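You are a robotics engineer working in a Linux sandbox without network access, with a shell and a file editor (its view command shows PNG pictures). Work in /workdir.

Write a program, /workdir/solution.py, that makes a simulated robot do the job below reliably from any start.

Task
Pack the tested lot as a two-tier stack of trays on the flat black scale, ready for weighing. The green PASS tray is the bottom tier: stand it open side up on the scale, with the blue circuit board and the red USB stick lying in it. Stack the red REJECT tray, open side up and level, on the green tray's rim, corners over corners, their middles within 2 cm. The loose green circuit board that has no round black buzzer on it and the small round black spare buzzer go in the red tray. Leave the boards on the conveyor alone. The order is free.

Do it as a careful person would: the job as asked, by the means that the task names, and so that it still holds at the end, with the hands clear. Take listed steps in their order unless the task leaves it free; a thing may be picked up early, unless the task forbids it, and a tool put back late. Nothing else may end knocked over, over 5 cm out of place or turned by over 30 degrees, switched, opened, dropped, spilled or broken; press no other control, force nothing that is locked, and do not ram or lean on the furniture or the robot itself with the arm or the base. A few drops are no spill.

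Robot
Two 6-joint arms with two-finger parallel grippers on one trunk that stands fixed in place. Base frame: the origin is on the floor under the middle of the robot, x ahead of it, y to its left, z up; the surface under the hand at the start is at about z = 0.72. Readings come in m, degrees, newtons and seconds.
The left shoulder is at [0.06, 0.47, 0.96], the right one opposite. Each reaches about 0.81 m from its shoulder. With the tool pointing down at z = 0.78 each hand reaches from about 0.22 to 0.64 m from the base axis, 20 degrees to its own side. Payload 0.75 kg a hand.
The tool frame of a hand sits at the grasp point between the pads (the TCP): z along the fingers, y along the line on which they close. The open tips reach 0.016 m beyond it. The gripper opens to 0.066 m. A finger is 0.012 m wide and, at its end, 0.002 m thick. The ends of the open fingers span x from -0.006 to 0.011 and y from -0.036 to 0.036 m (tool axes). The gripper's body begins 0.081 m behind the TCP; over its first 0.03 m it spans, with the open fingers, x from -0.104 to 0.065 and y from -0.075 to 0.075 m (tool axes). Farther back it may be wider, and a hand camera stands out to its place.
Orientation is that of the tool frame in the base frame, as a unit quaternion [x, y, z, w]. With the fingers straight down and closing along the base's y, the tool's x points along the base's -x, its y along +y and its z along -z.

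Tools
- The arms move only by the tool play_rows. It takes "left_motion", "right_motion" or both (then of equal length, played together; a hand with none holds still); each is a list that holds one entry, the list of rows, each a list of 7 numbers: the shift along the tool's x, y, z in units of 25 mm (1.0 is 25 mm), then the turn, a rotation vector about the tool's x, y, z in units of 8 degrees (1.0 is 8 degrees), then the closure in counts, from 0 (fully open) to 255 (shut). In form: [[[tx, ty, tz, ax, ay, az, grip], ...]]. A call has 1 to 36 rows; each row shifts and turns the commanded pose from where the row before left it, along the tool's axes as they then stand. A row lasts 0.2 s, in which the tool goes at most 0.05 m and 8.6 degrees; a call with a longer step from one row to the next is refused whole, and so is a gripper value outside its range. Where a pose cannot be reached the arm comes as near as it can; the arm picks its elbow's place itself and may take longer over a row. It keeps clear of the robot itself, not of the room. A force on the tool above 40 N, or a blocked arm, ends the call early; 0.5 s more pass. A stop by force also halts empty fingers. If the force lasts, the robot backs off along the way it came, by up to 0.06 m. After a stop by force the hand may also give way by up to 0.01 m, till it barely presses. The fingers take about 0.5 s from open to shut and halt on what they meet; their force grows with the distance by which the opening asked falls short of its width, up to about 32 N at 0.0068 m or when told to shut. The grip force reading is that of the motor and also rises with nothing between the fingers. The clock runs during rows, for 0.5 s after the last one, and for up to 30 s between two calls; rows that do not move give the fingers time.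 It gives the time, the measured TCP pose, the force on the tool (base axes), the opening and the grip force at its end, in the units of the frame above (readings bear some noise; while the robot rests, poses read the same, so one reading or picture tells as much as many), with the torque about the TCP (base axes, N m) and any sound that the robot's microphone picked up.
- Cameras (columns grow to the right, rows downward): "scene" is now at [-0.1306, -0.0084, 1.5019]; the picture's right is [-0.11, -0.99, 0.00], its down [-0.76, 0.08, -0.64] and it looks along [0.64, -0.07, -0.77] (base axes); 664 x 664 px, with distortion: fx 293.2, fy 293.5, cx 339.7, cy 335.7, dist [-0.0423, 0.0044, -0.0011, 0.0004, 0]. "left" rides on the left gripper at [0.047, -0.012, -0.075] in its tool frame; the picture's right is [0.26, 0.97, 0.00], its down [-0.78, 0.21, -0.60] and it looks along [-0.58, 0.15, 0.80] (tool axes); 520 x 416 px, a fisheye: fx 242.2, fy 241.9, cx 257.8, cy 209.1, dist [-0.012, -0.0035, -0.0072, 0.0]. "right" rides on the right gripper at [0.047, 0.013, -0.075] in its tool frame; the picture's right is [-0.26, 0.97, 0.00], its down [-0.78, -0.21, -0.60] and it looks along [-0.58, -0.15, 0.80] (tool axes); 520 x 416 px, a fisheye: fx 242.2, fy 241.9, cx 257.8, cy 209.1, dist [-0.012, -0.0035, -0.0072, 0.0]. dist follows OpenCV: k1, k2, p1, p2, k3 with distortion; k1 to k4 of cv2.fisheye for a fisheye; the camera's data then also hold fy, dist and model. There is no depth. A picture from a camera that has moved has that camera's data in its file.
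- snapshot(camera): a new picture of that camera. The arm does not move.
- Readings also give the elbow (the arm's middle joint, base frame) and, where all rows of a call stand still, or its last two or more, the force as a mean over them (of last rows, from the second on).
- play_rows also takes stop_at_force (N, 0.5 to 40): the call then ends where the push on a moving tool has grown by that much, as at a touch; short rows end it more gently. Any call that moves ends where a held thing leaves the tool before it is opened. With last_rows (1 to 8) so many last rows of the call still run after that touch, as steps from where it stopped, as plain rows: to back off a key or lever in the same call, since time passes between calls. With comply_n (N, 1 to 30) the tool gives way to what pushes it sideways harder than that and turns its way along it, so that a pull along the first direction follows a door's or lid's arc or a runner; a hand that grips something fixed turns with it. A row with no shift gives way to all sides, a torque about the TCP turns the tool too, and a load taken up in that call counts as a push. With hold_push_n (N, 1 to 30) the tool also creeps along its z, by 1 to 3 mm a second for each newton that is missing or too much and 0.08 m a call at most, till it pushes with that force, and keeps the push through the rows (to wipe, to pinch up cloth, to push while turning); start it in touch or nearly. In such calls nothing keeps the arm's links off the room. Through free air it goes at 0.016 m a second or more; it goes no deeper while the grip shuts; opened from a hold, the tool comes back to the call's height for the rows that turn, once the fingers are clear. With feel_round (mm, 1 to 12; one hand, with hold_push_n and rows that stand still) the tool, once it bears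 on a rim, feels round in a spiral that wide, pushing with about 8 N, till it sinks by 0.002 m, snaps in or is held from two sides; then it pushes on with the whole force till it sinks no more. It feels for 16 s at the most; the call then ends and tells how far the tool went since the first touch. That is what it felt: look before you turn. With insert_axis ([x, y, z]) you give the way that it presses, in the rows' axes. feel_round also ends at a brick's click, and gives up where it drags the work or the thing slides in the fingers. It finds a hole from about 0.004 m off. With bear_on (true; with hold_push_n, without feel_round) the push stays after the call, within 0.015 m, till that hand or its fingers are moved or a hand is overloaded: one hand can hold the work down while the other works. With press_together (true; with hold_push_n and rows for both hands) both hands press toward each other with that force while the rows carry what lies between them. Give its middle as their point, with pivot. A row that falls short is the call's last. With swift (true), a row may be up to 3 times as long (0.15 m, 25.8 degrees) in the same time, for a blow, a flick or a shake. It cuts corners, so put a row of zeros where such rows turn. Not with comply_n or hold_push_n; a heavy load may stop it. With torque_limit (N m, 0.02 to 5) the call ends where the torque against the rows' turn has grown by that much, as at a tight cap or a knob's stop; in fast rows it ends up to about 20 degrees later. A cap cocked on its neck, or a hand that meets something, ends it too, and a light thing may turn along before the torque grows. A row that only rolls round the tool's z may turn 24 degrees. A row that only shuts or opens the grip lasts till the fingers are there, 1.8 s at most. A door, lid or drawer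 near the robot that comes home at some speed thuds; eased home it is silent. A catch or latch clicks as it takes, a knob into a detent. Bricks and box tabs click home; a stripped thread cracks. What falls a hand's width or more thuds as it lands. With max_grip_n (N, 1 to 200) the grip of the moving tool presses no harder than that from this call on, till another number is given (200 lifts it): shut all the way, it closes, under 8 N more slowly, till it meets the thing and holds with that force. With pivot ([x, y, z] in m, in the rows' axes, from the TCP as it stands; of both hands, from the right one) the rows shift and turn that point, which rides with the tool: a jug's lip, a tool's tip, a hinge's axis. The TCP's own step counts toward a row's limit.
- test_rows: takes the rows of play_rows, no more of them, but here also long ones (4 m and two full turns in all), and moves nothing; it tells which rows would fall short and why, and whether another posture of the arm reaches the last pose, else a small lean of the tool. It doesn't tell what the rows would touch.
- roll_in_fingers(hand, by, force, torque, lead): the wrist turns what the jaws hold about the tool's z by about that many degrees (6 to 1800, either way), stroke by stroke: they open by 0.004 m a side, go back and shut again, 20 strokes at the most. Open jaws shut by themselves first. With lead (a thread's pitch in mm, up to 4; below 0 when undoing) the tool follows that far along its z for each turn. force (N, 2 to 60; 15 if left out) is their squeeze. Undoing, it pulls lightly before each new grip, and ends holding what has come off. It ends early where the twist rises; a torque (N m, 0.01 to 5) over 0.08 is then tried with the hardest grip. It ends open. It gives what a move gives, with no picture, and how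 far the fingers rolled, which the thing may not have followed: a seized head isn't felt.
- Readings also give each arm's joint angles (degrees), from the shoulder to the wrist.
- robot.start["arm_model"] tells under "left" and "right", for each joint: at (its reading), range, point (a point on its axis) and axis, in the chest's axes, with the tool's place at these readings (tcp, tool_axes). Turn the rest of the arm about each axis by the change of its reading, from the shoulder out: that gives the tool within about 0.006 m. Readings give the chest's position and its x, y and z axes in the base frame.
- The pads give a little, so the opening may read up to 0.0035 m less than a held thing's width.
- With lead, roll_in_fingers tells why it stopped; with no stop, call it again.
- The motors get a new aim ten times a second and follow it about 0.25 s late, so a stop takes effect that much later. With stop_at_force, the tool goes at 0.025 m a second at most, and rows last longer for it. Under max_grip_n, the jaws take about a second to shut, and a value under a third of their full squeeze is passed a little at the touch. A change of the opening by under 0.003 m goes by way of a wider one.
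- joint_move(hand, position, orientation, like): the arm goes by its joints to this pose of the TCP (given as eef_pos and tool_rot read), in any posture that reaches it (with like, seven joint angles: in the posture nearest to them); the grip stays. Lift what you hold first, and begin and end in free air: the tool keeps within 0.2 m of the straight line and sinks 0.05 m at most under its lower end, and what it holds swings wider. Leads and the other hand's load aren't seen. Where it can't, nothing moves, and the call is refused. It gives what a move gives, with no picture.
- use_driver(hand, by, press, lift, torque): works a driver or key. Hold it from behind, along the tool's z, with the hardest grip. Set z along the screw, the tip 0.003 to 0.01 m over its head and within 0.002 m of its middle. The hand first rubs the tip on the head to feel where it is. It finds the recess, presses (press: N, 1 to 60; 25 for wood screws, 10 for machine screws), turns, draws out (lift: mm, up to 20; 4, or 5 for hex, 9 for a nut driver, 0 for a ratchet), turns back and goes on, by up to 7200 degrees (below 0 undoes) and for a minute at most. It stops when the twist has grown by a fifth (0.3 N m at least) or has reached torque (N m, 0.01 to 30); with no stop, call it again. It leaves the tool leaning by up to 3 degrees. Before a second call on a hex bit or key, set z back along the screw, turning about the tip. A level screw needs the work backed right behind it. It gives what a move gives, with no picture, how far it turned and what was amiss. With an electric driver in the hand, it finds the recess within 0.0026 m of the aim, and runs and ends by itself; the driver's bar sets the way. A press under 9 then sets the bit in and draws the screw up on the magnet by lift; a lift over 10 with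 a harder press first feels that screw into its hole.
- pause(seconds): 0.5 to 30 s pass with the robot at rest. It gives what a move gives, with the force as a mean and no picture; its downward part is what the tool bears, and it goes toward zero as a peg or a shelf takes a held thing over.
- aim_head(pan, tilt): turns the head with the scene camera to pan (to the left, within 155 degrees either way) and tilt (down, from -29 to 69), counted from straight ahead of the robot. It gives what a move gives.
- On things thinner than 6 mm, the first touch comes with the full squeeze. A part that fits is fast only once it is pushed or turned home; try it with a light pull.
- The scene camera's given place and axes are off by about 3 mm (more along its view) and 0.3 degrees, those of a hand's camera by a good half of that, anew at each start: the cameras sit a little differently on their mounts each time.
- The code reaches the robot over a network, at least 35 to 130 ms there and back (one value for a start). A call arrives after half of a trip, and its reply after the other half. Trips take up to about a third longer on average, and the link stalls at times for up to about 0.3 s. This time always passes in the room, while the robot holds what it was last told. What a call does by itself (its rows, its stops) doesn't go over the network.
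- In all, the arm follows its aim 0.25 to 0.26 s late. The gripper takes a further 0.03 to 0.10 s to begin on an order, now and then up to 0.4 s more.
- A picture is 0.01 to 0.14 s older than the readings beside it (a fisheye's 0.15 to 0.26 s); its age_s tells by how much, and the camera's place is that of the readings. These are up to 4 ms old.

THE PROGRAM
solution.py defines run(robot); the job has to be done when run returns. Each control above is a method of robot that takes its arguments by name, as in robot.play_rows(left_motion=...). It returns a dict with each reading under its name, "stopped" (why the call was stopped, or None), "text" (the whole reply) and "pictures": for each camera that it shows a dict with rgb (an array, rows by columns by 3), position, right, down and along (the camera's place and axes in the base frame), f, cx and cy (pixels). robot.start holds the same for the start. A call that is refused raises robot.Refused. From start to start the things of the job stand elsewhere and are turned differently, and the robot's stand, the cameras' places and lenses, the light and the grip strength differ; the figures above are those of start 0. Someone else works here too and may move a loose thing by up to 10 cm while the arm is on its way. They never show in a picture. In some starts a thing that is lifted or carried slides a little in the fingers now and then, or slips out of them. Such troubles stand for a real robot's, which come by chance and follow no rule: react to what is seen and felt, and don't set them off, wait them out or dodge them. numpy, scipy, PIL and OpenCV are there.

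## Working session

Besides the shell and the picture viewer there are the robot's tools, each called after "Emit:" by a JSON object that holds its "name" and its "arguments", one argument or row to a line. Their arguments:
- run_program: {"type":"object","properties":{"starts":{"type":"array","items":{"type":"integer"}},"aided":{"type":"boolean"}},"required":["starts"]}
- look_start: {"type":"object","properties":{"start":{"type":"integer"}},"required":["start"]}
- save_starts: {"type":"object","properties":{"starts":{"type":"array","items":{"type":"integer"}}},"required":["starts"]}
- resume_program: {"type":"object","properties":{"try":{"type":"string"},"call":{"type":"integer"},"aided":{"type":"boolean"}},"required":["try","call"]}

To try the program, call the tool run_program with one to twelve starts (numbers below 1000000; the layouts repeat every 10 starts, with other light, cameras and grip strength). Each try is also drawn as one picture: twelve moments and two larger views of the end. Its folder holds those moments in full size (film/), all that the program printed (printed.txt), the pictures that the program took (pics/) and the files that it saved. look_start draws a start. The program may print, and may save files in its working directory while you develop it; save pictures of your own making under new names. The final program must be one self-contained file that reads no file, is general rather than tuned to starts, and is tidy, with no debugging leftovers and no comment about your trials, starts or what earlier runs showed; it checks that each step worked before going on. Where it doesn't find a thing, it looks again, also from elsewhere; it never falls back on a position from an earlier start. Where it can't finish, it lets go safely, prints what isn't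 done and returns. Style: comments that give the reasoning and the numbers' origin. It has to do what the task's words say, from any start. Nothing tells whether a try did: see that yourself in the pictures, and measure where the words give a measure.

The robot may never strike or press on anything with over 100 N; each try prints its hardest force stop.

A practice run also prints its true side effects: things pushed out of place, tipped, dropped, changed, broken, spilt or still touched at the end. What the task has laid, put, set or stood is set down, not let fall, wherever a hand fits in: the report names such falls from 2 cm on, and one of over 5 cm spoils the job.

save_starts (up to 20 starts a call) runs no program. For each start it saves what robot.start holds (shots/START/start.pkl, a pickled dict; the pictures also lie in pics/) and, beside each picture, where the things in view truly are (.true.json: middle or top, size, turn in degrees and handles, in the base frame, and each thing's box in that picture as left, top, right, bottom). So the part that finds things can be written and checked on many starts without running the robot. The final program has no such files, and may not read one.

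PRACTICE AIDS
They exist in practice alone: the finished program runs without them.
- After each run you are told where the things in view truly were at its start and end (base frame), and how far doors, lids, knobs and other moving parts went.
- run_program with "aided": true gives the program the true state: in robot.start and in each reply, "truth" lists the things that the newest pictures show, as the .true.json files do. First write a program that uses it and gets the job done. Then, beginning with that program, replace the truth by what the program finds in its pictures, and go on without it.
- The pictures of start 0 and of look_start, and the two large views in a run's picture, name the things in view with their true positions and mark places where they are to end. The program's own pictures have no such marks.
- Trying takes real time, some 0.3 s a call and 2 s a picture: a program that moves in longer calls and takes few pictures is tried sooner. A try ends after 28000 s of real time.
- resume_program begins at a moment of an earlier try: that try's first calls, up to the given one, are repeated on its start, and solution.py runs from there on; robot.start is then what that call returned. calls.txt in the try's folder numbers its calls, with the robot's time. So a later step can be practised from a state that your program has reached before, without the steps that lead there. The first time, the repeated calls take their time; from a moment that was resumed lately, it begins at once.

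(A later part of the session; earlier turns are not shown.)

```bash
cd /workdir && cat src/p4_arm.py src/p5_bench.py
```

```text
# ---------------------------------------------------------------- arms

JOINTS = [0, 1, 3, 4, 5, 6]  # of the seven readings, the third belongs to no joint


class Chain:
    """An arm's kinematics, from robot.start["arm_model"]. Its joints are, in this order: waist,
    shoulder, elbow, forearm roll, wrist bend and wrist roll."""

    def __init__(self, model, chest):
        self.zero = np.array(model["at"])[JOINTS] * DEG
        # 5 degrees inside the ranges, and away from the straight elbow and the straight wrist,
        # near which the robot cannot follow its rows.
        self.low, self.high = np.array(model["range"])[JOINTS].T * DEG + [[5 * DEG], [-5 * DEG]]
        self.high[2], self.low[4] = 161 * DEG, 10 * DEG
        self.points = apply(chest, np.array(model["point"])[JOINTS])
        axes = np.array(model["axis"])[JOINTS] @ chest[:3, :3].T
        self.axes = axes / np.linalg.norm(axes, axis=1, keepdims=True)
        self.tool = chest @ pose(model["tcp"], orthonormal(np.transpose(model["tool_axes"])))
        self.shoulder = self.points[1]
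        self.wrist = apply(inv(self.tool), self.points[4])

    def forward(self, q):
        """Tool pose, Jacobian and a point on each joint's axis."""
        R, p, axes, points = np.eye(3), np.zeros(3), np.empty((6, 3)), np.empty((6, 3))
        for i, angle in enumerate(q - self.zero):
            axes[i], points[i] = R @ self.axes[i], R @ self.points[i] + p
            R = R @ turn(*self.axes[i] * angle)
            p = points[i] - R @ self.points[i]
        T = pose(p, R) @ self.tool
        return T, np.vstack([np.cross(axes, T[:3, 3] - points).T, axes.T]), points

    def solve(self, goal, q):
        """Newton's method from q, in steps short enough to keep its posture. Also tells whether it got there."""
        for _ in range(30):
            T, J, _ = self.forward(q)
            e = minus(goal, T)
            if np.abs(e).max() < 2e-5:
                return q, True
            step = np.linalg.solve(J.T @ J + 1e-6 * np.eye(6), J.T @ e)
            q = q + step * min(1, 0.4 / np.abs(step).max())
        return q, False

    def arm_vector(self, T):
        """From the shoulder to the wrist, with the tool at T."""
        return apply(T, self.wrist) - self.shoulder

    def angles(self, T, near=None):
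        """Joint angles for a pose (elbow up, wrist bent down), or None where it is out of reach."""
        v = self.arm_vector(T)
        if np.linalg.norm(v) > 0.603:  # upper arm and forearm make 0.606 m
            return None
        q = near
        if near is None:
            q = np.r_[np.arctan2(v[1], v[0]) * self.axes[0, 2], np.array([20, 95, 0, 65, 0]) * DEG]
            seed, J, _ = self.forward(q)
            q[5] = minus(T, seed)[3:] @ J[3:, 5]
        q, solved = self.solve(T, q)
        if near is None:
            q[5] = wrap(q[5])
        return q if solved and (q > self.low).all() and (q < self.high).all() else None

    def follow(self, path, q):
        """Joint angles along a path, going on from q; None if a part of it is out of reach."""
        angles = []
        for T in path:
            q = self.angles(T, q)
            if q is None:
                return None
            angles.append(q)
        return angles

    def strain(self, T, q):
        """How near a pose lies to the ends of the arm's reach; 1 is worth avoiding. The length
        weighs most: beyond 0.59 m the joints' friction alone can read as the 40 N that end a call."""
        over = [(np.linalg.norm(self.arm_vector(T)) - 0.570) / 0.008, (q[2] - 145 * DEG) / (6 * DEG),
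                (30 * DEG - q[4]) / (8 * DEG), (abs(q[5]) - 140 * DEG) / (10 * DEG)]
        return np.sum(np.maximum(over, 0) ** 2)


def eased(length):
    """Fractions of a way that is length steps long. They start and end gently, and as the middle
    ones are 1.3 times the mean, there are that many more of them."""
    n = int(np.ceil(1.3 * length + 1e-9))
    s = np.arange(1, n + 1) / n
    return s - 0.3 * np.sin(2 * np.pi * s) / (2 * np.pi)


def line(A, B, step, long_way=False):
    """Poses from A to B. The turn about the vertical is kept apart from the rest, so that what
    is held level stays level. A turn counts as the way that a point 0.22 m off, like the wrist, goes."""
    D = B[:3, :3] @ A[:3, :3].T
    yaw = np.arctan2(D[1, 0] - D[0, 1], D[0, 0] + D[1, 1])
    rest = Rotation.from_matrix(turn(z=-yaw) @ D).as_rotvec()
    if long_way:
        yaw -= np.copysign(2 * np.pi, yaw)
    shift = B[:3, 3] - A[:3, 3]
    length = max(np.linalg.norm(shift), np.hypot(yaw, np.linalg.norm(rest)) * 0.22) / step
    return [pose(A[:3, 3] + shift * k, turn(z=yaw * k) @ turn(*rest * k) @ A[:3, :3]) for k in eased(length)]


def hand_balls(gap):
    """Balls (x, y, z, radius in the tool frame) that fill the fingers, the body (given), the
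    camera (given) and, last, the two that fill the wrist."""
    half = gap / 2 / MM
    finger = [(x, half + r, z, r) for z, r, xs in [(14, 2, (-4, 6)), (5, 3, (-5, 7)), (-5, 4.5, (-6, 8)),
                                                   (-16, 6.5, (-7, 8)), (-30, 10, (-8, 9)), (-50, 15, (-12, 12))]
              for x in xs]
    body = [(x, y, -96, 15) for x in (-89, -55, -20, 15, 50) for y in (-60, -20, 20, 60)]
    rest = [(47, 0, -80, 22), (0, 0, -150, 45), (0, 0, -200, 45)]
    return np.array(finger + [(x, -y, z, r) for x, y, z, r in finger] + body + rest) * MM


class Arm:
    """One arm with its gripper and camera. It has three poses: the one last commanded, the one
    read from the motors, which lags behind that, and the hand's true one. Goals are true poses."""

    def __init__(self, robot, side):
        start = robot.start
        self.robot, self.side = robot, side
        chest = pose(start["chest position"], np.transpose(start["chest axes"]))
        self.chain = Chain(start["arm_model"][side], chest)
        self.note(start)
        self.mount = inv(self.read) @ View(start["pictures"][side]).place
        self.lens, self.gain = start["pictures"][side], white_balance(start["pictures"][side])
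        self.command, self.grip = None, 0
        # The way each joint last went, and what its lag is beyond the model, for either way.
        self.way, self.trim = np.ones(6), np.zeros((2, 6))
        # The true pose against the one that is read.
        self.shift, self.twist = np.zeros(3), np.eye(3)

    def note(self, reply):
        """Take over the readings. The angles are solved for the pose, which is read more finely."""
        side = self.side
        self.read = pose(reply[side + "_eef_pos"], Rotation.from_quat(reply[side + "_tool_rot"]).as_matrix())
        self.joints = [float(angle) for angle in reply[side + "_joint angles"]]
        self.q = self.chain.solve(self.read, np.array(self.joints)[JOINTS] * DEG)[0]
        self.gap = reply[side + "_finger_gap"]

    @property
    def hand(self):
        """Where the hand truly is, as far as its camera has told."""
        return pose(self.read[:3, 3] + self.shift, self.twist @ self.read[:3, :3])

    def as_read(self, T):
        """What the motors read when the hand is truly at T."""
        return pose(T[:3, 3] - self.shift, self.twist.T @ T[:3, :3])

    def correct(self, seen, known):
        """Take the hand to be where it must be for a thing seen at one pose to stand at the other."""
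        hand = known @ inv(seen) @ self.hand
        self.shift, self.twist = hand[:3, 3] - self.read[:3, 3], hand[:3, :3] @ self.read[:3, :3].T

    def angles(self, T):
        return self.chain.angles(self.as_read(T))

    def within_reach(self, T):
        """T, drawn in towards the shoulder till the arm is no longer than 0.585 m (see Chain.strain)."""
        v = self.chain.arm_vector(self.as_read(T))
        share = np.sqrt(max(0.585 ** 2 - v[2] ** 2, 0)) / np.linalg.norm(v[:2])
        return pose(v * (1, 1, 0) * min(share - 1, 0)) @ T

    def balls(self, T, q, gap):
        """The hand and, last, four balls for the forearm, in the base frame."""
        local = hand_balls(gap)
        elbow, wrist = self.chain.forward(q)[2][[2, 4]]
        forearm = [np.r_[wrist + (elbow - wrist) * k, 35 * MM] for k in (0.2, 0.4, 0.6, 0.8)]
        return np.vstack([np.column_stack([apply(T, local[:, :3]), local[:, 3]]), forearm])

    def view(self):
        """A new picture. The camera's place in it is a fresher reading than the last move's."""
        picture = self.robot.snapshot(camera=self.side)["pictures"][self.side]
        view = View(picture, self.gain)
        self.read = view.place @ inv(self.mount)
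        self.q = self.chain.solve(self.read, self.q)[0]
        view.place = self.hand @ self.mount
        view.blockers = [(self.hand, solid) for solid in finger_solids(self.gap, 3 * MM)]
        return view

    def lag(self, q, way):
        """How far the joints come to rest from their command: the arm's weight draws them down
        and friction holds them back. At the shoulder both grow with the reach (degrees, measured)."""
        reach = np.linalg.norm(self.chain.arm_vector(self.chain.forward(q)[0])[:2])
        weight = np.array([0, 4.0 * reach - 0.46, 0.28, 0, 0.1, 0])
        friction = np.array([0.15, 1.85 * reach + 0.35, 0.28, 0.2, 0.1, 0.15])
        return (weight - way * friction) * DEG + ((1 + way) * self.trim[0] + (1 - way) * self.trim[1]) / 2

    def resync(self):
        """Rows go on from the commanded pose, which is not known at first or after a stop.
        joint_move sets it outright; 20 mm up is more than the arm sags, so the hand does not sink."""
        goal = raised(self.read, 20 * MM)
        try:
            self.note(self.robot.joint_move(hand=self.side, position=goal[:3, 3].tolist(), like=self.joints,
                                            orientation=Rotation.from_matrix(goal[:3, :3]).as_quat().tolist()))
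        except self.robot.Refused:
            goal = self.chain.forward(self.q - self.lag(self.q, self.way))[0]
        self.command = goal

    def play(self, commands, still=0):
        """Command these poses, then stand for some rows. A row counts in 25 mm and 8 degrees, and
        may be 50 mm and 8.6 degrees long; a call takes 36 of them (given)."""
        if self.command is None:
            self.resync()
        rows = []
        for T in commands:
            local = inv(self.command) @ T
            rv = Rotation.from_matrix(local[:3, :3]).as_rotvec()
            n = int(np.ceil(max(np.linalg.norm(local[:3, 3]) / 0.048, np.linalg.norm(rv) / (8.3 * DEG), 1e-6)))
            for i in range(n):
                rows.append([*turn(*rv * -i / n) @ local[:3, 3] / n / 0.025, *rv / n / (8 * DEG), self.grip])
            self.command = T
        rows += [[0] * 6 + [self.grip]] * still
        for i in range(0, len(rows), 36):
            try:
                reply = self.robot.play_rows(**{self.side + "_motion": [np.array(rows[i:i + 36], float).tolist()]})
            except self.robot.Refused as refusal:
                self.command = None
                raise Trouble("a move was refused: %s" % refusal)
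            self.note(reply)
            if reply["stopped"]:
                self.command = None
                raise Trouble("a move was %s" % reply["stopped"])

    def run(self, angles, free=True):
        """Go through these joint angles, each commanded ahead by its lag, and come to rest."""
        commands, before = [], self.q
        for q in angles:
            self.way = np.where(np.abs(q - before) > 0.02 * DEG, np.sign(q - before), self.way)
            if not free:
                # Near a touch the shoulder counts as going down: a change of its way moves the command by 2 cm.
                self.way[1] = 1
            commands.append(self.chain.forward(q - self.lag(q, self.way))[0])
            before = q
        self.play(commands, still=2)
        if free:
            # In free air what is left over is lag, and trims the next command; that of the other
            # way a little too, as a load adds to both. More than any lag means that the arm is caught.
            if np.abs(self.q - angles[-1]).max() > 4 * DEG:
                self.command = None
                raise Trouble("the %s arm did not get where it was sent" % self.side)
            self.trim += np.outer([1, 1], self.q - angles[-1]) * np.where([self.way > 0, self.way < 0], 1, 0.3)
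            self.trim = np.clip(self.trim, -1.2 * DEG, 1.2 * DEG)

    def trace(self, path, free=True):
        angles = self.chain.follow([self.as_read(T) for T in path], self.q)
        if angles is None:
            raise Trouble("the %s arm cannot reach far enough" % self.side)
        self.run(angles, free)

    def move(self, goal, step=20 * MM, free=True):
        """Go straight to goal. A step takes 0.2 s (given), so 20 mm is 0.1 m a second."""
        self.trace(line(self.hand, goal, step), free)

    def swing(self, goal):
        """Go to goal by the joints, which cannot leave the arm's reach on the way. The steps are
        two thirds of what a row allows, since the way bends."""
        q = self.angles(goal)
        if q is None:
            raise Trouble("the %s arm cannot reach far enough" % self.side)
        length = max(np.linalg.norm(goal[:3, 3] - self.hand[:3, 3]) / (33 * MM), np.abs(q - self.q).max() / (6 * DEG))
        self.run([self.q + (q - self.q) * k for k in eased(length)])

    def touch_down(self, goal, start, step=2.5 * MM, wobbly=False):
        """Lower the hand to start over goal, and on in steps till it is held up. Tells how far
        over goal that was.

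        The force reading is mostly friction, so the touch is told by the height: two steps bring
        the hand down by less than one. At about 1 N a millimetre the soft arm then presses with a
        few newtons, and a command in the middle of the shoulder's friction takes those off.
        Something wobbly would give way instead of holding the hand up, so there it stops at goal."""
        self.move(raised(goal, start), 12 * MM)
        height, over = min(start, self.hand[2, 3] - goal[2, 3]), []
        while height > -35 * MM:  # the goal may be wrong by as much as a tray is high
            height -= step
            self.move(raised(goal, height), free=False)
            over.append(self.hand[2, 3] - goal[2, 3])
            if (len(over) > 2 and over[-3] - over[-1] < 0.8 * step) or (wobbly and over[-1] < 1 * MM):
                self.play([self.chain.forward(self.q - self.lag(self.q, np.array([0, -0.15, 0, 0, 0, 0])))[0]], still=1)
                return over[-1]
        raise Trouble("the %s hand met nothing where it should" % self.side)

    def set_gap(self, gap):
        """Open or shut the fingers; 0 is the full grip."""
        self.grip = int(np.clip(255 * (1 - gap / FULL_GAP), 0, 255))
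        self.play([], still=2)


# ---------------------------------------------------------------- what stands where

# Boxes to keep out of. The robot's stand differs by 5 cm ahead and sideways, so each box is drawn
< truncated lines 293-315 >
...scale", "dark", (220, 170, 18, 0, 18))
        self.green = Tray("green tray", "green", (160, 120, 35, 0, 35))
        self.red = Tray("red tray", "red", (160, 120, 35, 0, 35))
        self.blue = Board("blue board", "blue", (94, 62, 12, 3.5, 5))
        self.board = Board("green board", "green", (94, 62, 12, 3.5, 5))
        # The stick's second shape is that on its narrow side, where it may land after a slip.
        self.stick = Stick("USB stick", "red", (43.5, 18, 9, 2.5, 6.5), (43.5, 9, 18, 2.5, 15.5))
        self.buzzer = Buzzer("buzzer", "dark", (12.6, 12.6, 10, 0, 10))
        self.parts = [self.blue, self.board, self.stick, self.buzzer]
        # Large before small: each is found first, and then kept from passing for those after it.
        self.things = [self.scale, self.green, self.red] + self.parts
        # Where each thing goes, in the order of the job, and what has to be in place before it.
        self.homes = {self.green: self.scale, self.stick: self.green, self.blue: self.green,
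                      self.red: self.green, self.buzzer: self.red, self.board: self.red}
        self.misses = []  # (thing, pose) where the scene camera saw a part and a hand did not get it

    def todo(self):
        return [thing for thing, home in self.homes.items() if thing.holder is not home]

    def ready(self, thing):
        """Whether its home is in place; the red tray, as a lid, also waits for what goes under it.
        Parts that lie on the scale before the green tray does are packed wherever their trays stand."""
        if self.green.holder is None and self.scale.pose is not None:
            in_way = [t for t in self.parts if t.holder is None and t.pose is not None
                      and any(self.scale.covers(corner, -10 * MM) for corner in apply(t.pose, t.corners))]
            if in_way:
                return thing in in_way
        first = [self.homes[thing]] + [self.stick, self.blue] * (thing is self.red)
        return not set(first) & set(self.todo())

    def others(self, thing=None):
        """The things whose place is known, but for this one and what it holds."""
        return [t for t in self.things if t.pose is not None and (thing is None or thing not in (t, t.holder))]

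    def room(self, thing):
        """What the hand that takes a thing must keep clear of."""
        return Room(t for t in self.others() if t is not thing)

    def spots(self, thing):
        """Where a thing may go, in its home's frame."""
        home = self.homes[thing]
        if thing is self.green:
            # The pan's middle lies 18 mm beyond the scale's, away from the tare button. 12 mm is
            # well on the pan and spares the arms some reach.
            far = np.sign(home.pose[0, 0])
            return [flat(far * 12 * MM, 0, home.size[2], yaw) for yaw in (np.pi / 2, -np.pi / 2)]
        if thing is self.red:
            return [flat(0, 0, home.size[2], yaw) for yaw in (0, np.pi)]

        # A tray takes a board and a small part, each at its own end of the 154 x 114 mm floor.
        mate = next(t for t in self.parts if self.homes[t] is home and t is not thing)
        end = np.sign(mate.seat[0, 3]) if mate.holder is home else 0
        if isinstance(thing, Board):
            # As near the middle as 9 mm from its mate allows, and at least 7 mm from the wall.
            xs = (-23 * MM, 23 * MM)
            if end:
                near = (end * apply(mate.seat, mate.rim[0])[:, 0]).min()
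                xs = [-end * np.clip(thing.size[0] / 2 + 9 * MM - near, 0, 23 * MM)]
            return [flat(x, 0, WALL, yaw) for x in xs for yaw in (0, np.pi)]
        # The right end if both are free, as far from the wall as leaves the board its room.
        end = -end or -np.sign(home.pose[1, 0])
        x, turns = (44, (90, -90)) if thing is self.stick else (41, range(0, 360, 30))
        return [flat(end * x * MM, y * MM, WALL, yaw * DEG) for y in (0, -12, 12) for yaw in turns]

    def masked(self, view, thing):
        """The view, without what other things hide or could pass off as this one."""
        masked = copy.copy(view)
        masked.blockers = list(view.blockers)
        if isinstance(thing, (Stick, Buzzer)):
            # The panel has small red and black buttons.
            masked.blockers.append((np.eye(4), Solid(box(*PANEL), 15 * MM)))
        for other in self.others(thing):
            if other in self.parts and self.things.index(other) > self.things.index(thing):
                continue
            if other in self.parts or other.colour == thing.colour:
                # All of it, unless it is in the tier below the one that is looked into.
                if not (thing.holder is self.red and other.pose[2, 3] < self.red.pose[2, 3] - 10 * MM):
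                    masked.blockers.append((other.pose, Solid(other.corners, 4 * MM)))
            elif isinstance(other, Tray) and not (thing.aslant or other is thing.holder or thing is self.red):
                # Only its walls, and not for what may stand on them or is known to lie between them.
                masked.blockers += [(other.pose, Solid(box(*wall), 1 * MM)) for wall in other.blocks()]
        return masked

    def floor(self, thing, eye, point):
        """The height at which a thing stands that is seen from eye in the direction of point: in or
        on a tray, on the scale or on the bench. A part that seems less than 20 mm in on a top more
        likely lies beside it; a tray that seems 20 mm out is too wide to stand beside it."""
        for holder in (self.red, self.green, self.scale):
            if holder.pose is None or self.things.index(holder) >= self.things.index(thing):
                continue
            inside = isinstance(holder, Tray) and thing in self.parts
            z = holder.pose[2, 3] + (WALL if inside else holder.size[2])
            middle = eye + (point - eye) * (z + thing.outline_z.mean() - eye[2]) / (point[2] - eye[2])
            if holder.covers(middle, 0 if inside else -20 * MM if thing in self.parts else 20 * MM):
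                return z
        return TABLE

    def floor_under(self, thing, point):
        return self.floor(thing, point + (0, 0, 1), point)

    def floors(self, thing, point):
        """The heights at which a thing may have come to lie near a point; a large one also on a rim."""
        near = point + np.array(list(itertools.product((-0.09, 0, 0.09), (-0.09, 0, 0.09), [0])))
        rims = {tray.pose[2, 3] + tray.size[2] for tray in self.others(thing)
                if thing.aslant and isinstance(tray, Tray) and tray.covers(point, 0.06)}
        return rims | {self.floor_under(thing, p) for p in near}

    def spot(self, view, thing, middle, span, base, sigma):
        """The best fit of a thing in a view, on whatever it stands; None if there is none."""
        view = self.masked(view, thing)
        for fit in find(view, thing, middle, span, base, sigma):
            point = apply(fit.pose, (0, 0, thing.outline_z.mean()))
            z = self.floor(thing, view.place[:3, 3], point)
            if abs(z - base) > 10 * MM and not thing.aslant:
                fit = (find(view, thing, point[:2], (0.06, 0.06), z, sigma) + [fit])[0]
            # What the scene camera sees where a hand has twice got nothing is something else.
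            if sigma is HAND_SIGMA or sum(t is thing and apart(T, fit.pose) < 15 * MM for t, T in self.misses) < 2:
                return fit
        return None

    def refit(self, view, thing, guess, sigma=HAND_SIGMA, least=0.6):
        """The thing's pose close to a guess, from a view that may show only a part of it; of a
        tray, the share least of what shows has to fit. The guess itself if too little is in view
        to tell; None if the thing is not there."""
        view, tray, enough = self.masked(view, thing), isinstance(thing, Tray), min(len(thing.rim[0]) / 4, 15)
        fit = fit_outline(view, thing, guess if tray else search_near(view, thing, guess, 10 * MM)[1], sigma)
        if fit.shown < enough:
            return guess
        # A label's edge can pass for a wall's, and two walls fit at any height. So unless all of a tray
        # fits, it is sought as far round, up and down as a hand may be off, and its colour decides.
        if tray and fit.share < 0.95:
            starts = [raised(guess, dz) for dz in np.arange(-30, 31, 10) * MM if abs(dz) < 6 * sigma[2]]
            others = [fit_outline(view, thing, search_near(view, thing, T, TILTED_ERROR)[1], sigma) for T in starts]
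            fit = max([fit] + [other for other in others if other.share > 0.8 and other.count >= enough],
                      key=lambda fit: search_near(view, thing, fit.pose, 0, [0])[0] * fit.share ** 2
                      / (1 + ((fit.pose - guess)[2, 3] / TILTED_ERROR) ** 2))
        return fit.pose if fit.share > (least if tray else thing.least) else None

    def stands(self, view):
        """Whether the scene camera shows the stack where a hand left it; its place is noted anew.
        Only a strip of the green tray shows; 16 mm leaves that some error within the task's 20 mm."""
        green, red = self.green, self.red
        T = self.refit(view, red, red.pose, SCENE_SIGMA)
        if T is None or apart(T, red.pose) > TILTED_ERROR:
            return False
        view, below = copy.copy(view), levelled(T @ inv(red.seat), green.pose[2, 3])
        view.blockers = view.blockers + [(T, Solid(red.corners))]
        if apart(T, search_near(view, green, below, 40 * MM, [0])[1]) > 16 * MM:
            return False
        green.put(below, green.holder)
        return True

    def survey(self, view):
        """Find the scale, the trays and all that is not yet packed in the scene camera's view.
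        What is astray is left to the hands' cameras, which can tell a slant."""
        # The fixtures are masked where they are farthest, so as to hide nothing on the bench.
        view.blockers = [(pose((STAND_PLAY, STAND_PLAY * (fixture is PANEL), 0)), Solid(box(*fixture)))
                         for fixture in (CONVEYOR, MACHINE, PANEL)]
        scale, green, red = self.scale, self.green, self.red
        if red.holder is green and not self.stands(view):
            red.lose()
        covered = red.holder is green or (red.astray and green.pose is not None and green.covers(red.pose[:3, 3], 0.08))
        for thing in self.things:
            if thing in self.parts:
                hidden = thing.holder is not None
            else:
                hidden = covered or (thing is scale and green.astray)
            if hidden or thing.astray:
                continue
            fit = self.spot(view, thing, BENCH_MIDDLE, BENCH_SPAN, TABLE, SCENE_SIGMA)
            # A tray on the scale hides its far edge, and a fit may then slide by 20 mm along the
            # rest. So the scale keeps its place, unless it shows well somewhere else.
            if thing is scale and scale.pose is not None and fit is not None and (
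                    apart(fit.pose, scale.pose) < 30 * MM or fit.score < 2 * scale.faint):
                continue
            if fit is not None:
                thing.put(thing.turned_like(levelled(fit.pose), thing.pose), thing.holder)
            elif thing.pose is not None and thing in self.parts:
                thing.lose()
        if scale.pose is None or green.pose is None or green.astray or (covered and green.holder is scale):
            return
        # Within these bounds the green tray rests firmly on the pan, clear of the tare button.
        off = minus(green.pose, scale.pose @ self.spots(green)[0])
        square = np.linalg.norm(off[:3]) < 12 * MM and abs(wrap(off[5], np.pi)) < 8 * DEG
        green.put(green.pose, scale if square else None)

    def sight(self, view, thing, middle):
        """The best fit of a thing round a point in a hand's view; None if there is none.
        Someone may have moved it by 10 cm (given), and the hand's error comes on top of that."""
        lost = thing.astray or thing.pose is None
        shapes, bases = (thing.shapes, self.floors(thing, middle)) if lost else ([thing.shape], [middle[2]])
        best, lies = None, thing.shape
        for shape, base in itertools.product(shapes, bases):
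            thing.take_shape(shape)
            fit = self.spot(view, thing, middle[:2], (0.13, 0.13), base, HAND_SIGMA)
            if fit is not None and (best is None or fit.score > best.score):
                best, lies = fit, shape
        thing.take_shape(lies)
        return best

    def see(self, arm, thing, view):
        """Look for a thing round where it should be, and tell whether it is there.
        A clear view of a tray corrects the hand's pose; any other view corrects the thing's."""
        before = thing.pose
        fit = self.sight(view, thing, before[:3, 3])
        if fit is None:
            return False
        T = thing.turned_like(fit.pose, before)
        # An uncorrected hand may be off by 6 degrees and more (given), a corrected one by about 2.
        level = tilt_of(T) < (4 if thing.aslant else 9) * DEG
        sure = fit.share > 0.85 and fit.spread[3:5].max() < 2 * DEG
        if isinstance(thing, Tray) and level and sure and not thing.astray:
            # The tray is level, so the tilt that shows is the camera's and is taken out about the camera.
            eye = view.place[:3, 3]
            known = pose(eye, levelled(T)[:3, :3] @ T[:3, :3].T) @ pose(-eye) @ T
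            known = levelled(known, self.floor(thing, eye, apply(known, (0, 0, thing.outline_z.mean()))))
            # As far as the hand's own error can explain the rest, the tray is where the scene
            # camera saw it. Beyond that it has been moved, and only its height and level are known.
            if apart(known, before) < LEVEL_ERROR and abs(minus(known, before)[5]) < 9 * DEG:
                known = levelled(before, known[2, 3])
            arm.correct(T, known)
            view.place, T = arm.hand @ arm.mount, known
        elif level:
            T = levelled(T)
        thing.put(T, thing.holder)
        if thing.astray and isinstance(thing, Board):
            thing.note_side(view)
        return True

    def lies_in(self, arm, thing, view):
        """Whether the view shows a part down in its tray, with every corner between the walls and
        under the rim; it is noted either way. One that is already packed may also be out of sight."""
        home, packed = self.homes[thing], thing.holder is not None
        thing.put(thing.pose, home)
        if self.see(arm, thing, view):
            corners = apply(thing.seat, thing.corners)
            inside = (np.abs(corners) < home.size * (0.5, 0.5, 1) + (4 * MM, 4 * MM, 0)).all()
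        else:
            inside = packed and self.masked(view, thing).shows(apply(thing.pose, thing.corners)).mean() < 0.6
        if inside:
            thing.seat, thing.astray = levelled(thing.seat, WALL), False
        else:
            thing.lose()
        return inside
```

```bash
cd /workdir && cat src/p1_geometry.py src/p2_things.py
```

```text
"""Packs the tested lot as a two-tier stack of trays on the scale.

The stack is built from the bottom up: green tray onto the scale, USB stick and blue board into
it, red tray onto its rim, buzzer and green board into that. So both trays are carried empty, and
the scale, in the middle of the bench, is a place that either arm reaches.

The scene camera tells where things stand, and all places are counted in its frame. The hands lie
millimetres and degrees from where their motors say, so before each grip the hand's camera looks
into a tray: a large, level outline at a known place, which gives the hand's true pose. Heights
are found by touch. The trays have 3 mm walls and no lip, so the free hand's camera watches the
rims while the red tray is set down.

The bench is surveyed anew after every step, and whatever is not in its place is done again. That
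also covers a thing that someone has moved or that has slipped out of the fingers.

Numbers marked "given" are from the robot's description or the task. The sizes of the things and
fixtures, their colours and the joints' lag are measured on this equipment. Lengths are in metres
and angles in radians; poses are 4 x 4 matrices.
"""

import collections
import contextlib
import copy
import itertools

import cv2
import numpy as np
from scipy import fft
from scipy.spatial import ConvexHull
from scipy.spatial.transform import Rotation

MM = 0.001
DEG = np.pi / 180


class Trouble(Exception):
    """A step did not work. The job frees the hands, looks at the bench again and goes on."""


# ---------------------------------------------------------------- geometry

def pose(p=(0, 0, 0), R=None):
    T = np.eye(4)
    T[:3, 3] = p
    if R is not None:
        T[:3, :3] = R
    return T


def turn(x=0.0, y=0.0, z=0.0):
    """Rotation matrix of a rotation vector."""
    return cv2.Rodrigues(np.array([x, y, z], float))[0]


def flat(x, y, z, yaw=0.0):
    """A level pose."""
    return pose((x, y, z), turn(z=yaw))


def raised(T, dz):
    return pose((0, 0, dz)) @ T


def inv(T):
    return pose(-T[:3, :3].T @ T[:3, 3], T[:3, :3].T)


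def apply(T, points):
    return np.asarray(points, float) @ T[:3, :3].T + T[:3, 3]


def minus(A, B):
    """Shift and turn (six numbers, base axes) that take pose B to pose A."""
    return np.r_[A[:3, 3] - B[:3, 3], Rotation.from_matrix(A[:3, :3] @ B[:3, :3].T).as_rotvec()]


def plus(T, d):
    """The inverse of minus: T, shifted and turned by d."""
    return pose(T[:3, 3] + d[:3], turn(*d[3:]) @ T[:3, :3])


def yaw_of(T):
    return np.arctan2(T[1, 0], T[0, 0])


def tilt_of(T):
    return np.arccos(np.clip(T[2, 2], -1, 1))


def levelled(T, z=None):
    """T without its tilt, and at the height z if that is given."""
    return flat(T[0, 3], T[1, 3], T[2, 3] if z is None else z, yaw_of(T))


def wrap(angle, period=2 * np.pi):
    return (angle + period / 2) % period - period / 2


def apart(A, B):
    """The distance between two poses, seen from above."""
    return np.linalg.norm(A[:2, 3] - B[:2, 3])


def between(some, others):
    """The least gap between two sets of balls (x, y, z, radius)."""
    return (np.linalg.norm(some[:, None, :3] - others[:, :3], axis=-1) - some[:, None, 3] - others[:, 3]).min()


def orthonormal(M):
    """The rotation nearest to M; axes are reported with few digits."""
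    u, _, vt = np.linalg.svd(np.asarray(M, float))
    return u @ vt


def box(low, high):
    """The eight corners of a box, from low to high."""
    return np.array(list(itertools.product(*zip(low, high))), float)


class Solid:
    """A convex body, to ask what it hides from a camera."""

    def __init__(self, corners, margin=0.0):
        self.corners = corners
        planes = np.unique(ConvexHull(corners).equations.round(6), axis=0)
        self.normals, self.offsets = planes[:, :3], planes[:, 3] - margin

    def hides(self, eye, points):
        """A line of sight is cut if it is behind all faces at once before it gets to its point."""
        start = self.normals @ eye + self.offsets
        rate = self.normals @ (points - eye).T
        t = -start[:, None] / np.where(np.abs(rate) < 1e-9, 1e-9, rate)
        enter = np.where(rate < 0, t, 0).max(0)
        leave = np.where(rate >= 0, t, 1).min(0)
        return enter < np.minimum(leave, 1)


# ---------------------------------------------------------------- things

TABLE = 0.72        # the bench's top (given)
WALL = 3 * MM       # a tray's walls and floor
FULL_GAP = 66 * MM  # the open gripper (given)
# With the fingers straight down an arm ends short of the scale. Each step of lean gains 24 mm,
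# as the wrist lies 0.2 m behind the fingers.
LEANS = np.array([0, 7, -7, 14, -14, 21, -21, 28, -28, 35, -35, 42]) * DEG


def down(yaw=0.0, lean=0.0, roll=0.0):
    """Tool axes with the fingers down. The tool's x (the camera's side) points to yaw; a positive
    lean tips the hand over to that side, a positive roll to the right of it."""
    return turn(z=yaw) @ turn(x=roll) @ turn(y=lean) @ np.diag([1.0, -1.0, -1.0])


def pinch(point, yaw, lean, roll=0.0):
    """The hand's pose when the lowest corner of its finger tips is level with point. The tips lie
    16 mm beyond the TCP (given); their corners lie 7 mm either side of x = 1 mm."""
    tips = pose(np.add(point, (0, 0, 7 * MM * abs(np.sin(lean)))), down(yaw, lean, roll))
    return tips @ pose((-1 * MM, 0, -16 * MM))


class Thing:
    """A thing of the job. Its frame: middle of the underside, x along its length, z up.

    A shape is its length, width and height in mm, and the two heights at which its near and far
    edges show. Its seat is its pose on its holder (the scale or a tray), or in the base frame if
    it has none; so what is packed goes along with its tray. A thing is astray from when it has
    left the fingers unplanned till it has been set down properly.

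    What can be carried also has grips (hand poses in its frame), openings (gaps to come down with,
    the preferred one first) and a thickness (the gaps that can be read while it is held).
    """

    corner = 2 * MM  # the rounded part of a corner, left out of the outline
    pitch = 2 * MM   # between the points of the outline
    cell = 1.5 * MM  # grid of the search, a small part of the thing's width
    ring = 4 * MM    # width of the ring round it, in which its colour should not show
    band = np.inf    # how far in from the outline its colour should show
    slack = 3 * MM   # how far an edge may lie from where the search put it; less than to the next edge
    fussy = 0.5      # how much an uneven ring counts against a place
    bare = 0.4       # the share of the ring that has to be in view for a full score
    faint = 0.15     # the least score that counts as seen; a clear view scores 0.5 to 1
    least = 0.45     # the least share of the visible outline that has to lie on edges
    parts = ()       # raised parts of another colour

    def __init__(self, name, colour, *shapes):
        self.name, self.colour, self.shapes = name, colour, shapes
        self.holder, self.seat, self.astray = None, None, False
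        self.take_shape(shapes[0])

    def take_shape(self, shape):
        self.shape = shape
        self.size, self.outline_z = np.array(shape[:3]) * MM, np.array(shape[3:]) * MM
        self.corners = box(self.size * [-.5, -.5, 0], self.size * [.5, .5, 1])
        self.rim = self.edge()

    @property
    def pose(self):
        """Where it is in the base frame; None if that is not known."""
        if self.holder is None:
            return self.seat
        return None if self.holder.pose is None else self.holder.pose @ self.seat

    @property
    def aslant(self):
        """Whether it may lean on others; the small things are too short to bridge anything."""
        return self.astray and self.size[0] > 60 * MM

    def put(self, T, holder=None):
        self.holder, self.seat = holder, T if holder is None else inv(holder.pose) @ T

    def lose(self, T=None):
        """Note that it lies somewhere near its last pose, or near T, perhaps on a slant."""
        self.put(self.pose if T is None else T)
        self.astray = True

    def turned_like(self, T, like):
        """An outline does not tell the ends apart: T or T turned end for end, whichever is nearer to like."""
        return T if like is None or T[:3, 0] @ like[:3, 0] >= 0 else T @ flat(0, 0, 0, np.pi)

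    def trust(self, fit):
        """What a patch of its colour is worth, by the share of the outline that lies on edges."""
        return fit.share ** 1.5

    def blocks(self):
        """Boxes (low and high corner) that a hand must keep out of."""
        return [(self.corners[0], self.corners[-1])]

    def covers(self, point, margin=0.0):
        return (np.abs(apply(inv(self.pose), point)[:2]) < self.size[:2] / 2 + margin).all()

    def edge(self):
        """Points round its underside, with their outward normals."""
        half = self.size[:2] / 2
        points, normals = [], []
        for axis, sign in itertools.product((0, 1), (-1, 1)):
            n, t = np.eye(3)[axis] * sign, np.eye(3)[1 - axis]
            span = half[1 - axis] - self.corner
            for s in np.linspace(-span, span, int(2 * span / self.pitch) + 2):
                points.append(n * half[axis] + t * s)
                normals.append(n)
        return np.array(points), np.array(normals)

    def outline(self, eye):
        """Points on the silhouette seen from eye: the foot of the sides that face it, the top of the others."""
        points, normals = self.rim[0].copy(), self.rim[1]
        points[:, 2] = np.where(((eye - points) * normals).sum(1) > 0, *self.outline_z)
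        return points, normals

    def stencil(self, yaw, eye, cell, ring):
        """Masks of the silhouette and of a ring round it, as seen on the plane at half its height.
        The blurred strip along the outline belongs to neither."""
        n = int((np.linalg.norm(self.size) * 0.7 + 2 * ring) / cell)

        def drawn(points):
            rays = points @ turn(z=yaw).T - eye
            on_plane = eye[:2] + rays[:, :2] * (self.outline_z.mean() - eye[2]) / rays[:, 2:]
            hull = cv2.convexHull(np.int32(np.round((on_plane[:, ::-1] / cell + n) * 16)))
            return cv2.fillConvexPoly(np.zeros((2 * n + 1, 2 * n + 1), np.uint8), hull, 1, shift=4)

        inside = drawn(np.vstack([self.rim[0] + (0, 0, z) for z in self.outline_z]))
        distance = cv2.distanceTransform(1 - inside, cv2.DIST_L2, 5) * cell
        around = (distance > ring / 2) & (distance < ring * 1.5)
        depth = (cv2.distanceTransform(inside, cv2.DIST_L2, 5) - 0.5) * cell
        inside &= (depth > ring / 6) & (depth < self.band)
        for part in self.parts:
            inside &= 1 - drawn(part.corners)
        return np.float32(inside), np.float32(around)


class Scale(Thing):
    """Only its border counts, since a tray may cover the rest. Shadows and fixtures are dark
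    too, so its outline weighs more than its colour."""

    corner, pitch = 22 * MM, 6 * MM
    cell, ring = 4 * MM, 8 * MM
    slack, band = 12 * MM, 17 * MM
    faint = 0.05

    def trust(self, fit):
        """It is read from the robot's side. A sheen can hide its near end, so that the rest looks
        like a scale that stands crosswise; only a clear view is believed in that."""
        return fit.share ** 3 * (1 if abs(wrap(yaw_of(fit.pose), np.pi)) < 45 * DEG else 0.2)


class Tray(Thing):
    """Too wide for the gripper, so it is pinched by a wall."""

    corner, pitch = 7 * MM, 5 * MM
    cell, ring = 3 * MM, 8 * MM
    slack, band = 15 * MM, 20 * MM
    # The opening leaves 15 mm either side of the wall. The pads give, so a wall reads about 2 mm.
    openings, thickness = (34 * MM,), (0.5 * MM, 6 * MM)

    def blocks(self):
        low, high = self.corners[0], self.corners[-1]
        return [wall for axis in np.eye(3, dtype=bool)[:2] for wall in
                ((low, np.where(axis, low + WALL, high)), (np.where(axis, high - WALL, low), high))]

    def grips(self):
        """At the middle of a wall, where the weight does not twist it in the pads, with 22 mm of
        wall between them and the tips 10 mm over the floor."""
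        for side in range(4):
            out = side * np.pi / 2
            middle = turn(z=out)[:, 0] * (self.size[side % 2] - WALL) / 2 + (0, 0, 13 * MM)
            for camera, lean in itertools.product((-1, 1), LEANS):
                yield pinch(middle, out + camera * np.pi / 2, lean)


class Board(Thing):
    """Its top is 5 mm high and carries two connector rows, 6 mm wide, 25 mm either side of its
    middle. Its whole width leaves the open fingers only 2 mm a side, so it is pinched by a row,
    unless it lies on its face."""

    corner, pitch = 2 * MM, 3 * MM
    cell, ring = 2 * MM, 4 * MM
    slack, faint = 4 * MM, 0.08
    parts = [Solid(box((-38 * MM, s * 22 * MM, 5 * MM), (38 * MM, s * 28 * MM, 12 * MM))) for s in (-1, 1)]
    overturned = False

    @property
    def openings(self):
        return (FULL_GAP,) if self.overturned else (24 * MM,)

    @property
    def thickness(self):
        return (50 * MM, 63 * MM) if self.overturned else (2.5 * MM, 10 * MM)

    def grips(self):
        """Within 10 mm of a row's middle, as other parts stand near its ends; a hand that leans for
        reach takes its own side of that. The 3 degrees of roll let the inner finger land on the
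        board first, so that the outer one closes over the board's edge and not against it."""
        for row, yaw, lean in itertools.product((-1, 1), (0, np.pi), LEANS):
            along = np.cos(yaw) * np.clip(lean / (15 * DEG), -1, 1) * 10 * MM
            if self.overturned:
                yield pinch((0, row * 1 * MM, 0), yaw, lean)
            else:
                yield pinch((along, row * 25 * MM, 5 * MM), yaw, lean, row * np.cos(yaw) * 3 * DEG)

    def note_side(self, view):
        """On the underside the board's own colour shows where the black connectors would."""
        rows = apply(self.pose, np.array([(x, y, 11) for x in np.linspace(-34, 34, 30) for y in (-25, 25)]) * MM)
        seen = view.shows(rows)
        tint = view.sample(view.map(self.colour), view.project(rows)[None])[0]
        self.overturned = seen.sum() > 10 and np.median(tint[seen]) > 15


class Stick(Thing):
    """Its frame is that of its red body, which is gripped across its width."""

    openings, thickness = (36 * MM, 28 * MM), (6 * MM, 21 * MM)

    def blocks(self):
        """The bare plug stands out by up to 14 mm, at either end for all the outline tells."""
        return [(self.corners[0] - (14 * MM, 0, 0), self.corners[-1] + (14 * MM, 0, 0))]

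    def grips(self):
        """A rolled hand gets in beside a wall; it is raised by what its lower finger sinks."""
        for yaw, lean, roll in itertools.product((0, np.pi), LEANS, (0, 12 * DEG, -12 * DEG)):
            yield pinch((0, 0, 14 * MM * abs(roll)), yaw, lean, roll)


class Buzzer(Thing):
    """A dark dot of a few pixels, like any screw or hole; what sets it apart is the bare bench all round."""

    cell, ring = 1 * MM, 4 * MM
    fussy, bare, faint, least = 2.0, 0.8, 0.12, 0.52
    openings, thickness = (30 * MM, 22 * MM), (7 * MM, 15 * MM)

    def grips(self):
        for yaw, lean in itertools.product(np.arange(0, 360, 30) * DEG, LEANS):
            yield pinch((0, 0, 0), yaw, lean)

    def trust(self, fit):
        return 0.5 + 0.5 * fit.share

    def turned_like(self, T, like):
        return T if like is None else pose(T[:3, 3], like[:3, :3])

    def edge(self):
        angles = np.arange(0, 360, 15) * DEG
        normals = np.column_stack([np.cos(angles), np.sin(angles), 0 * angles])
        return normals * self.size[0] / 2, normals
```

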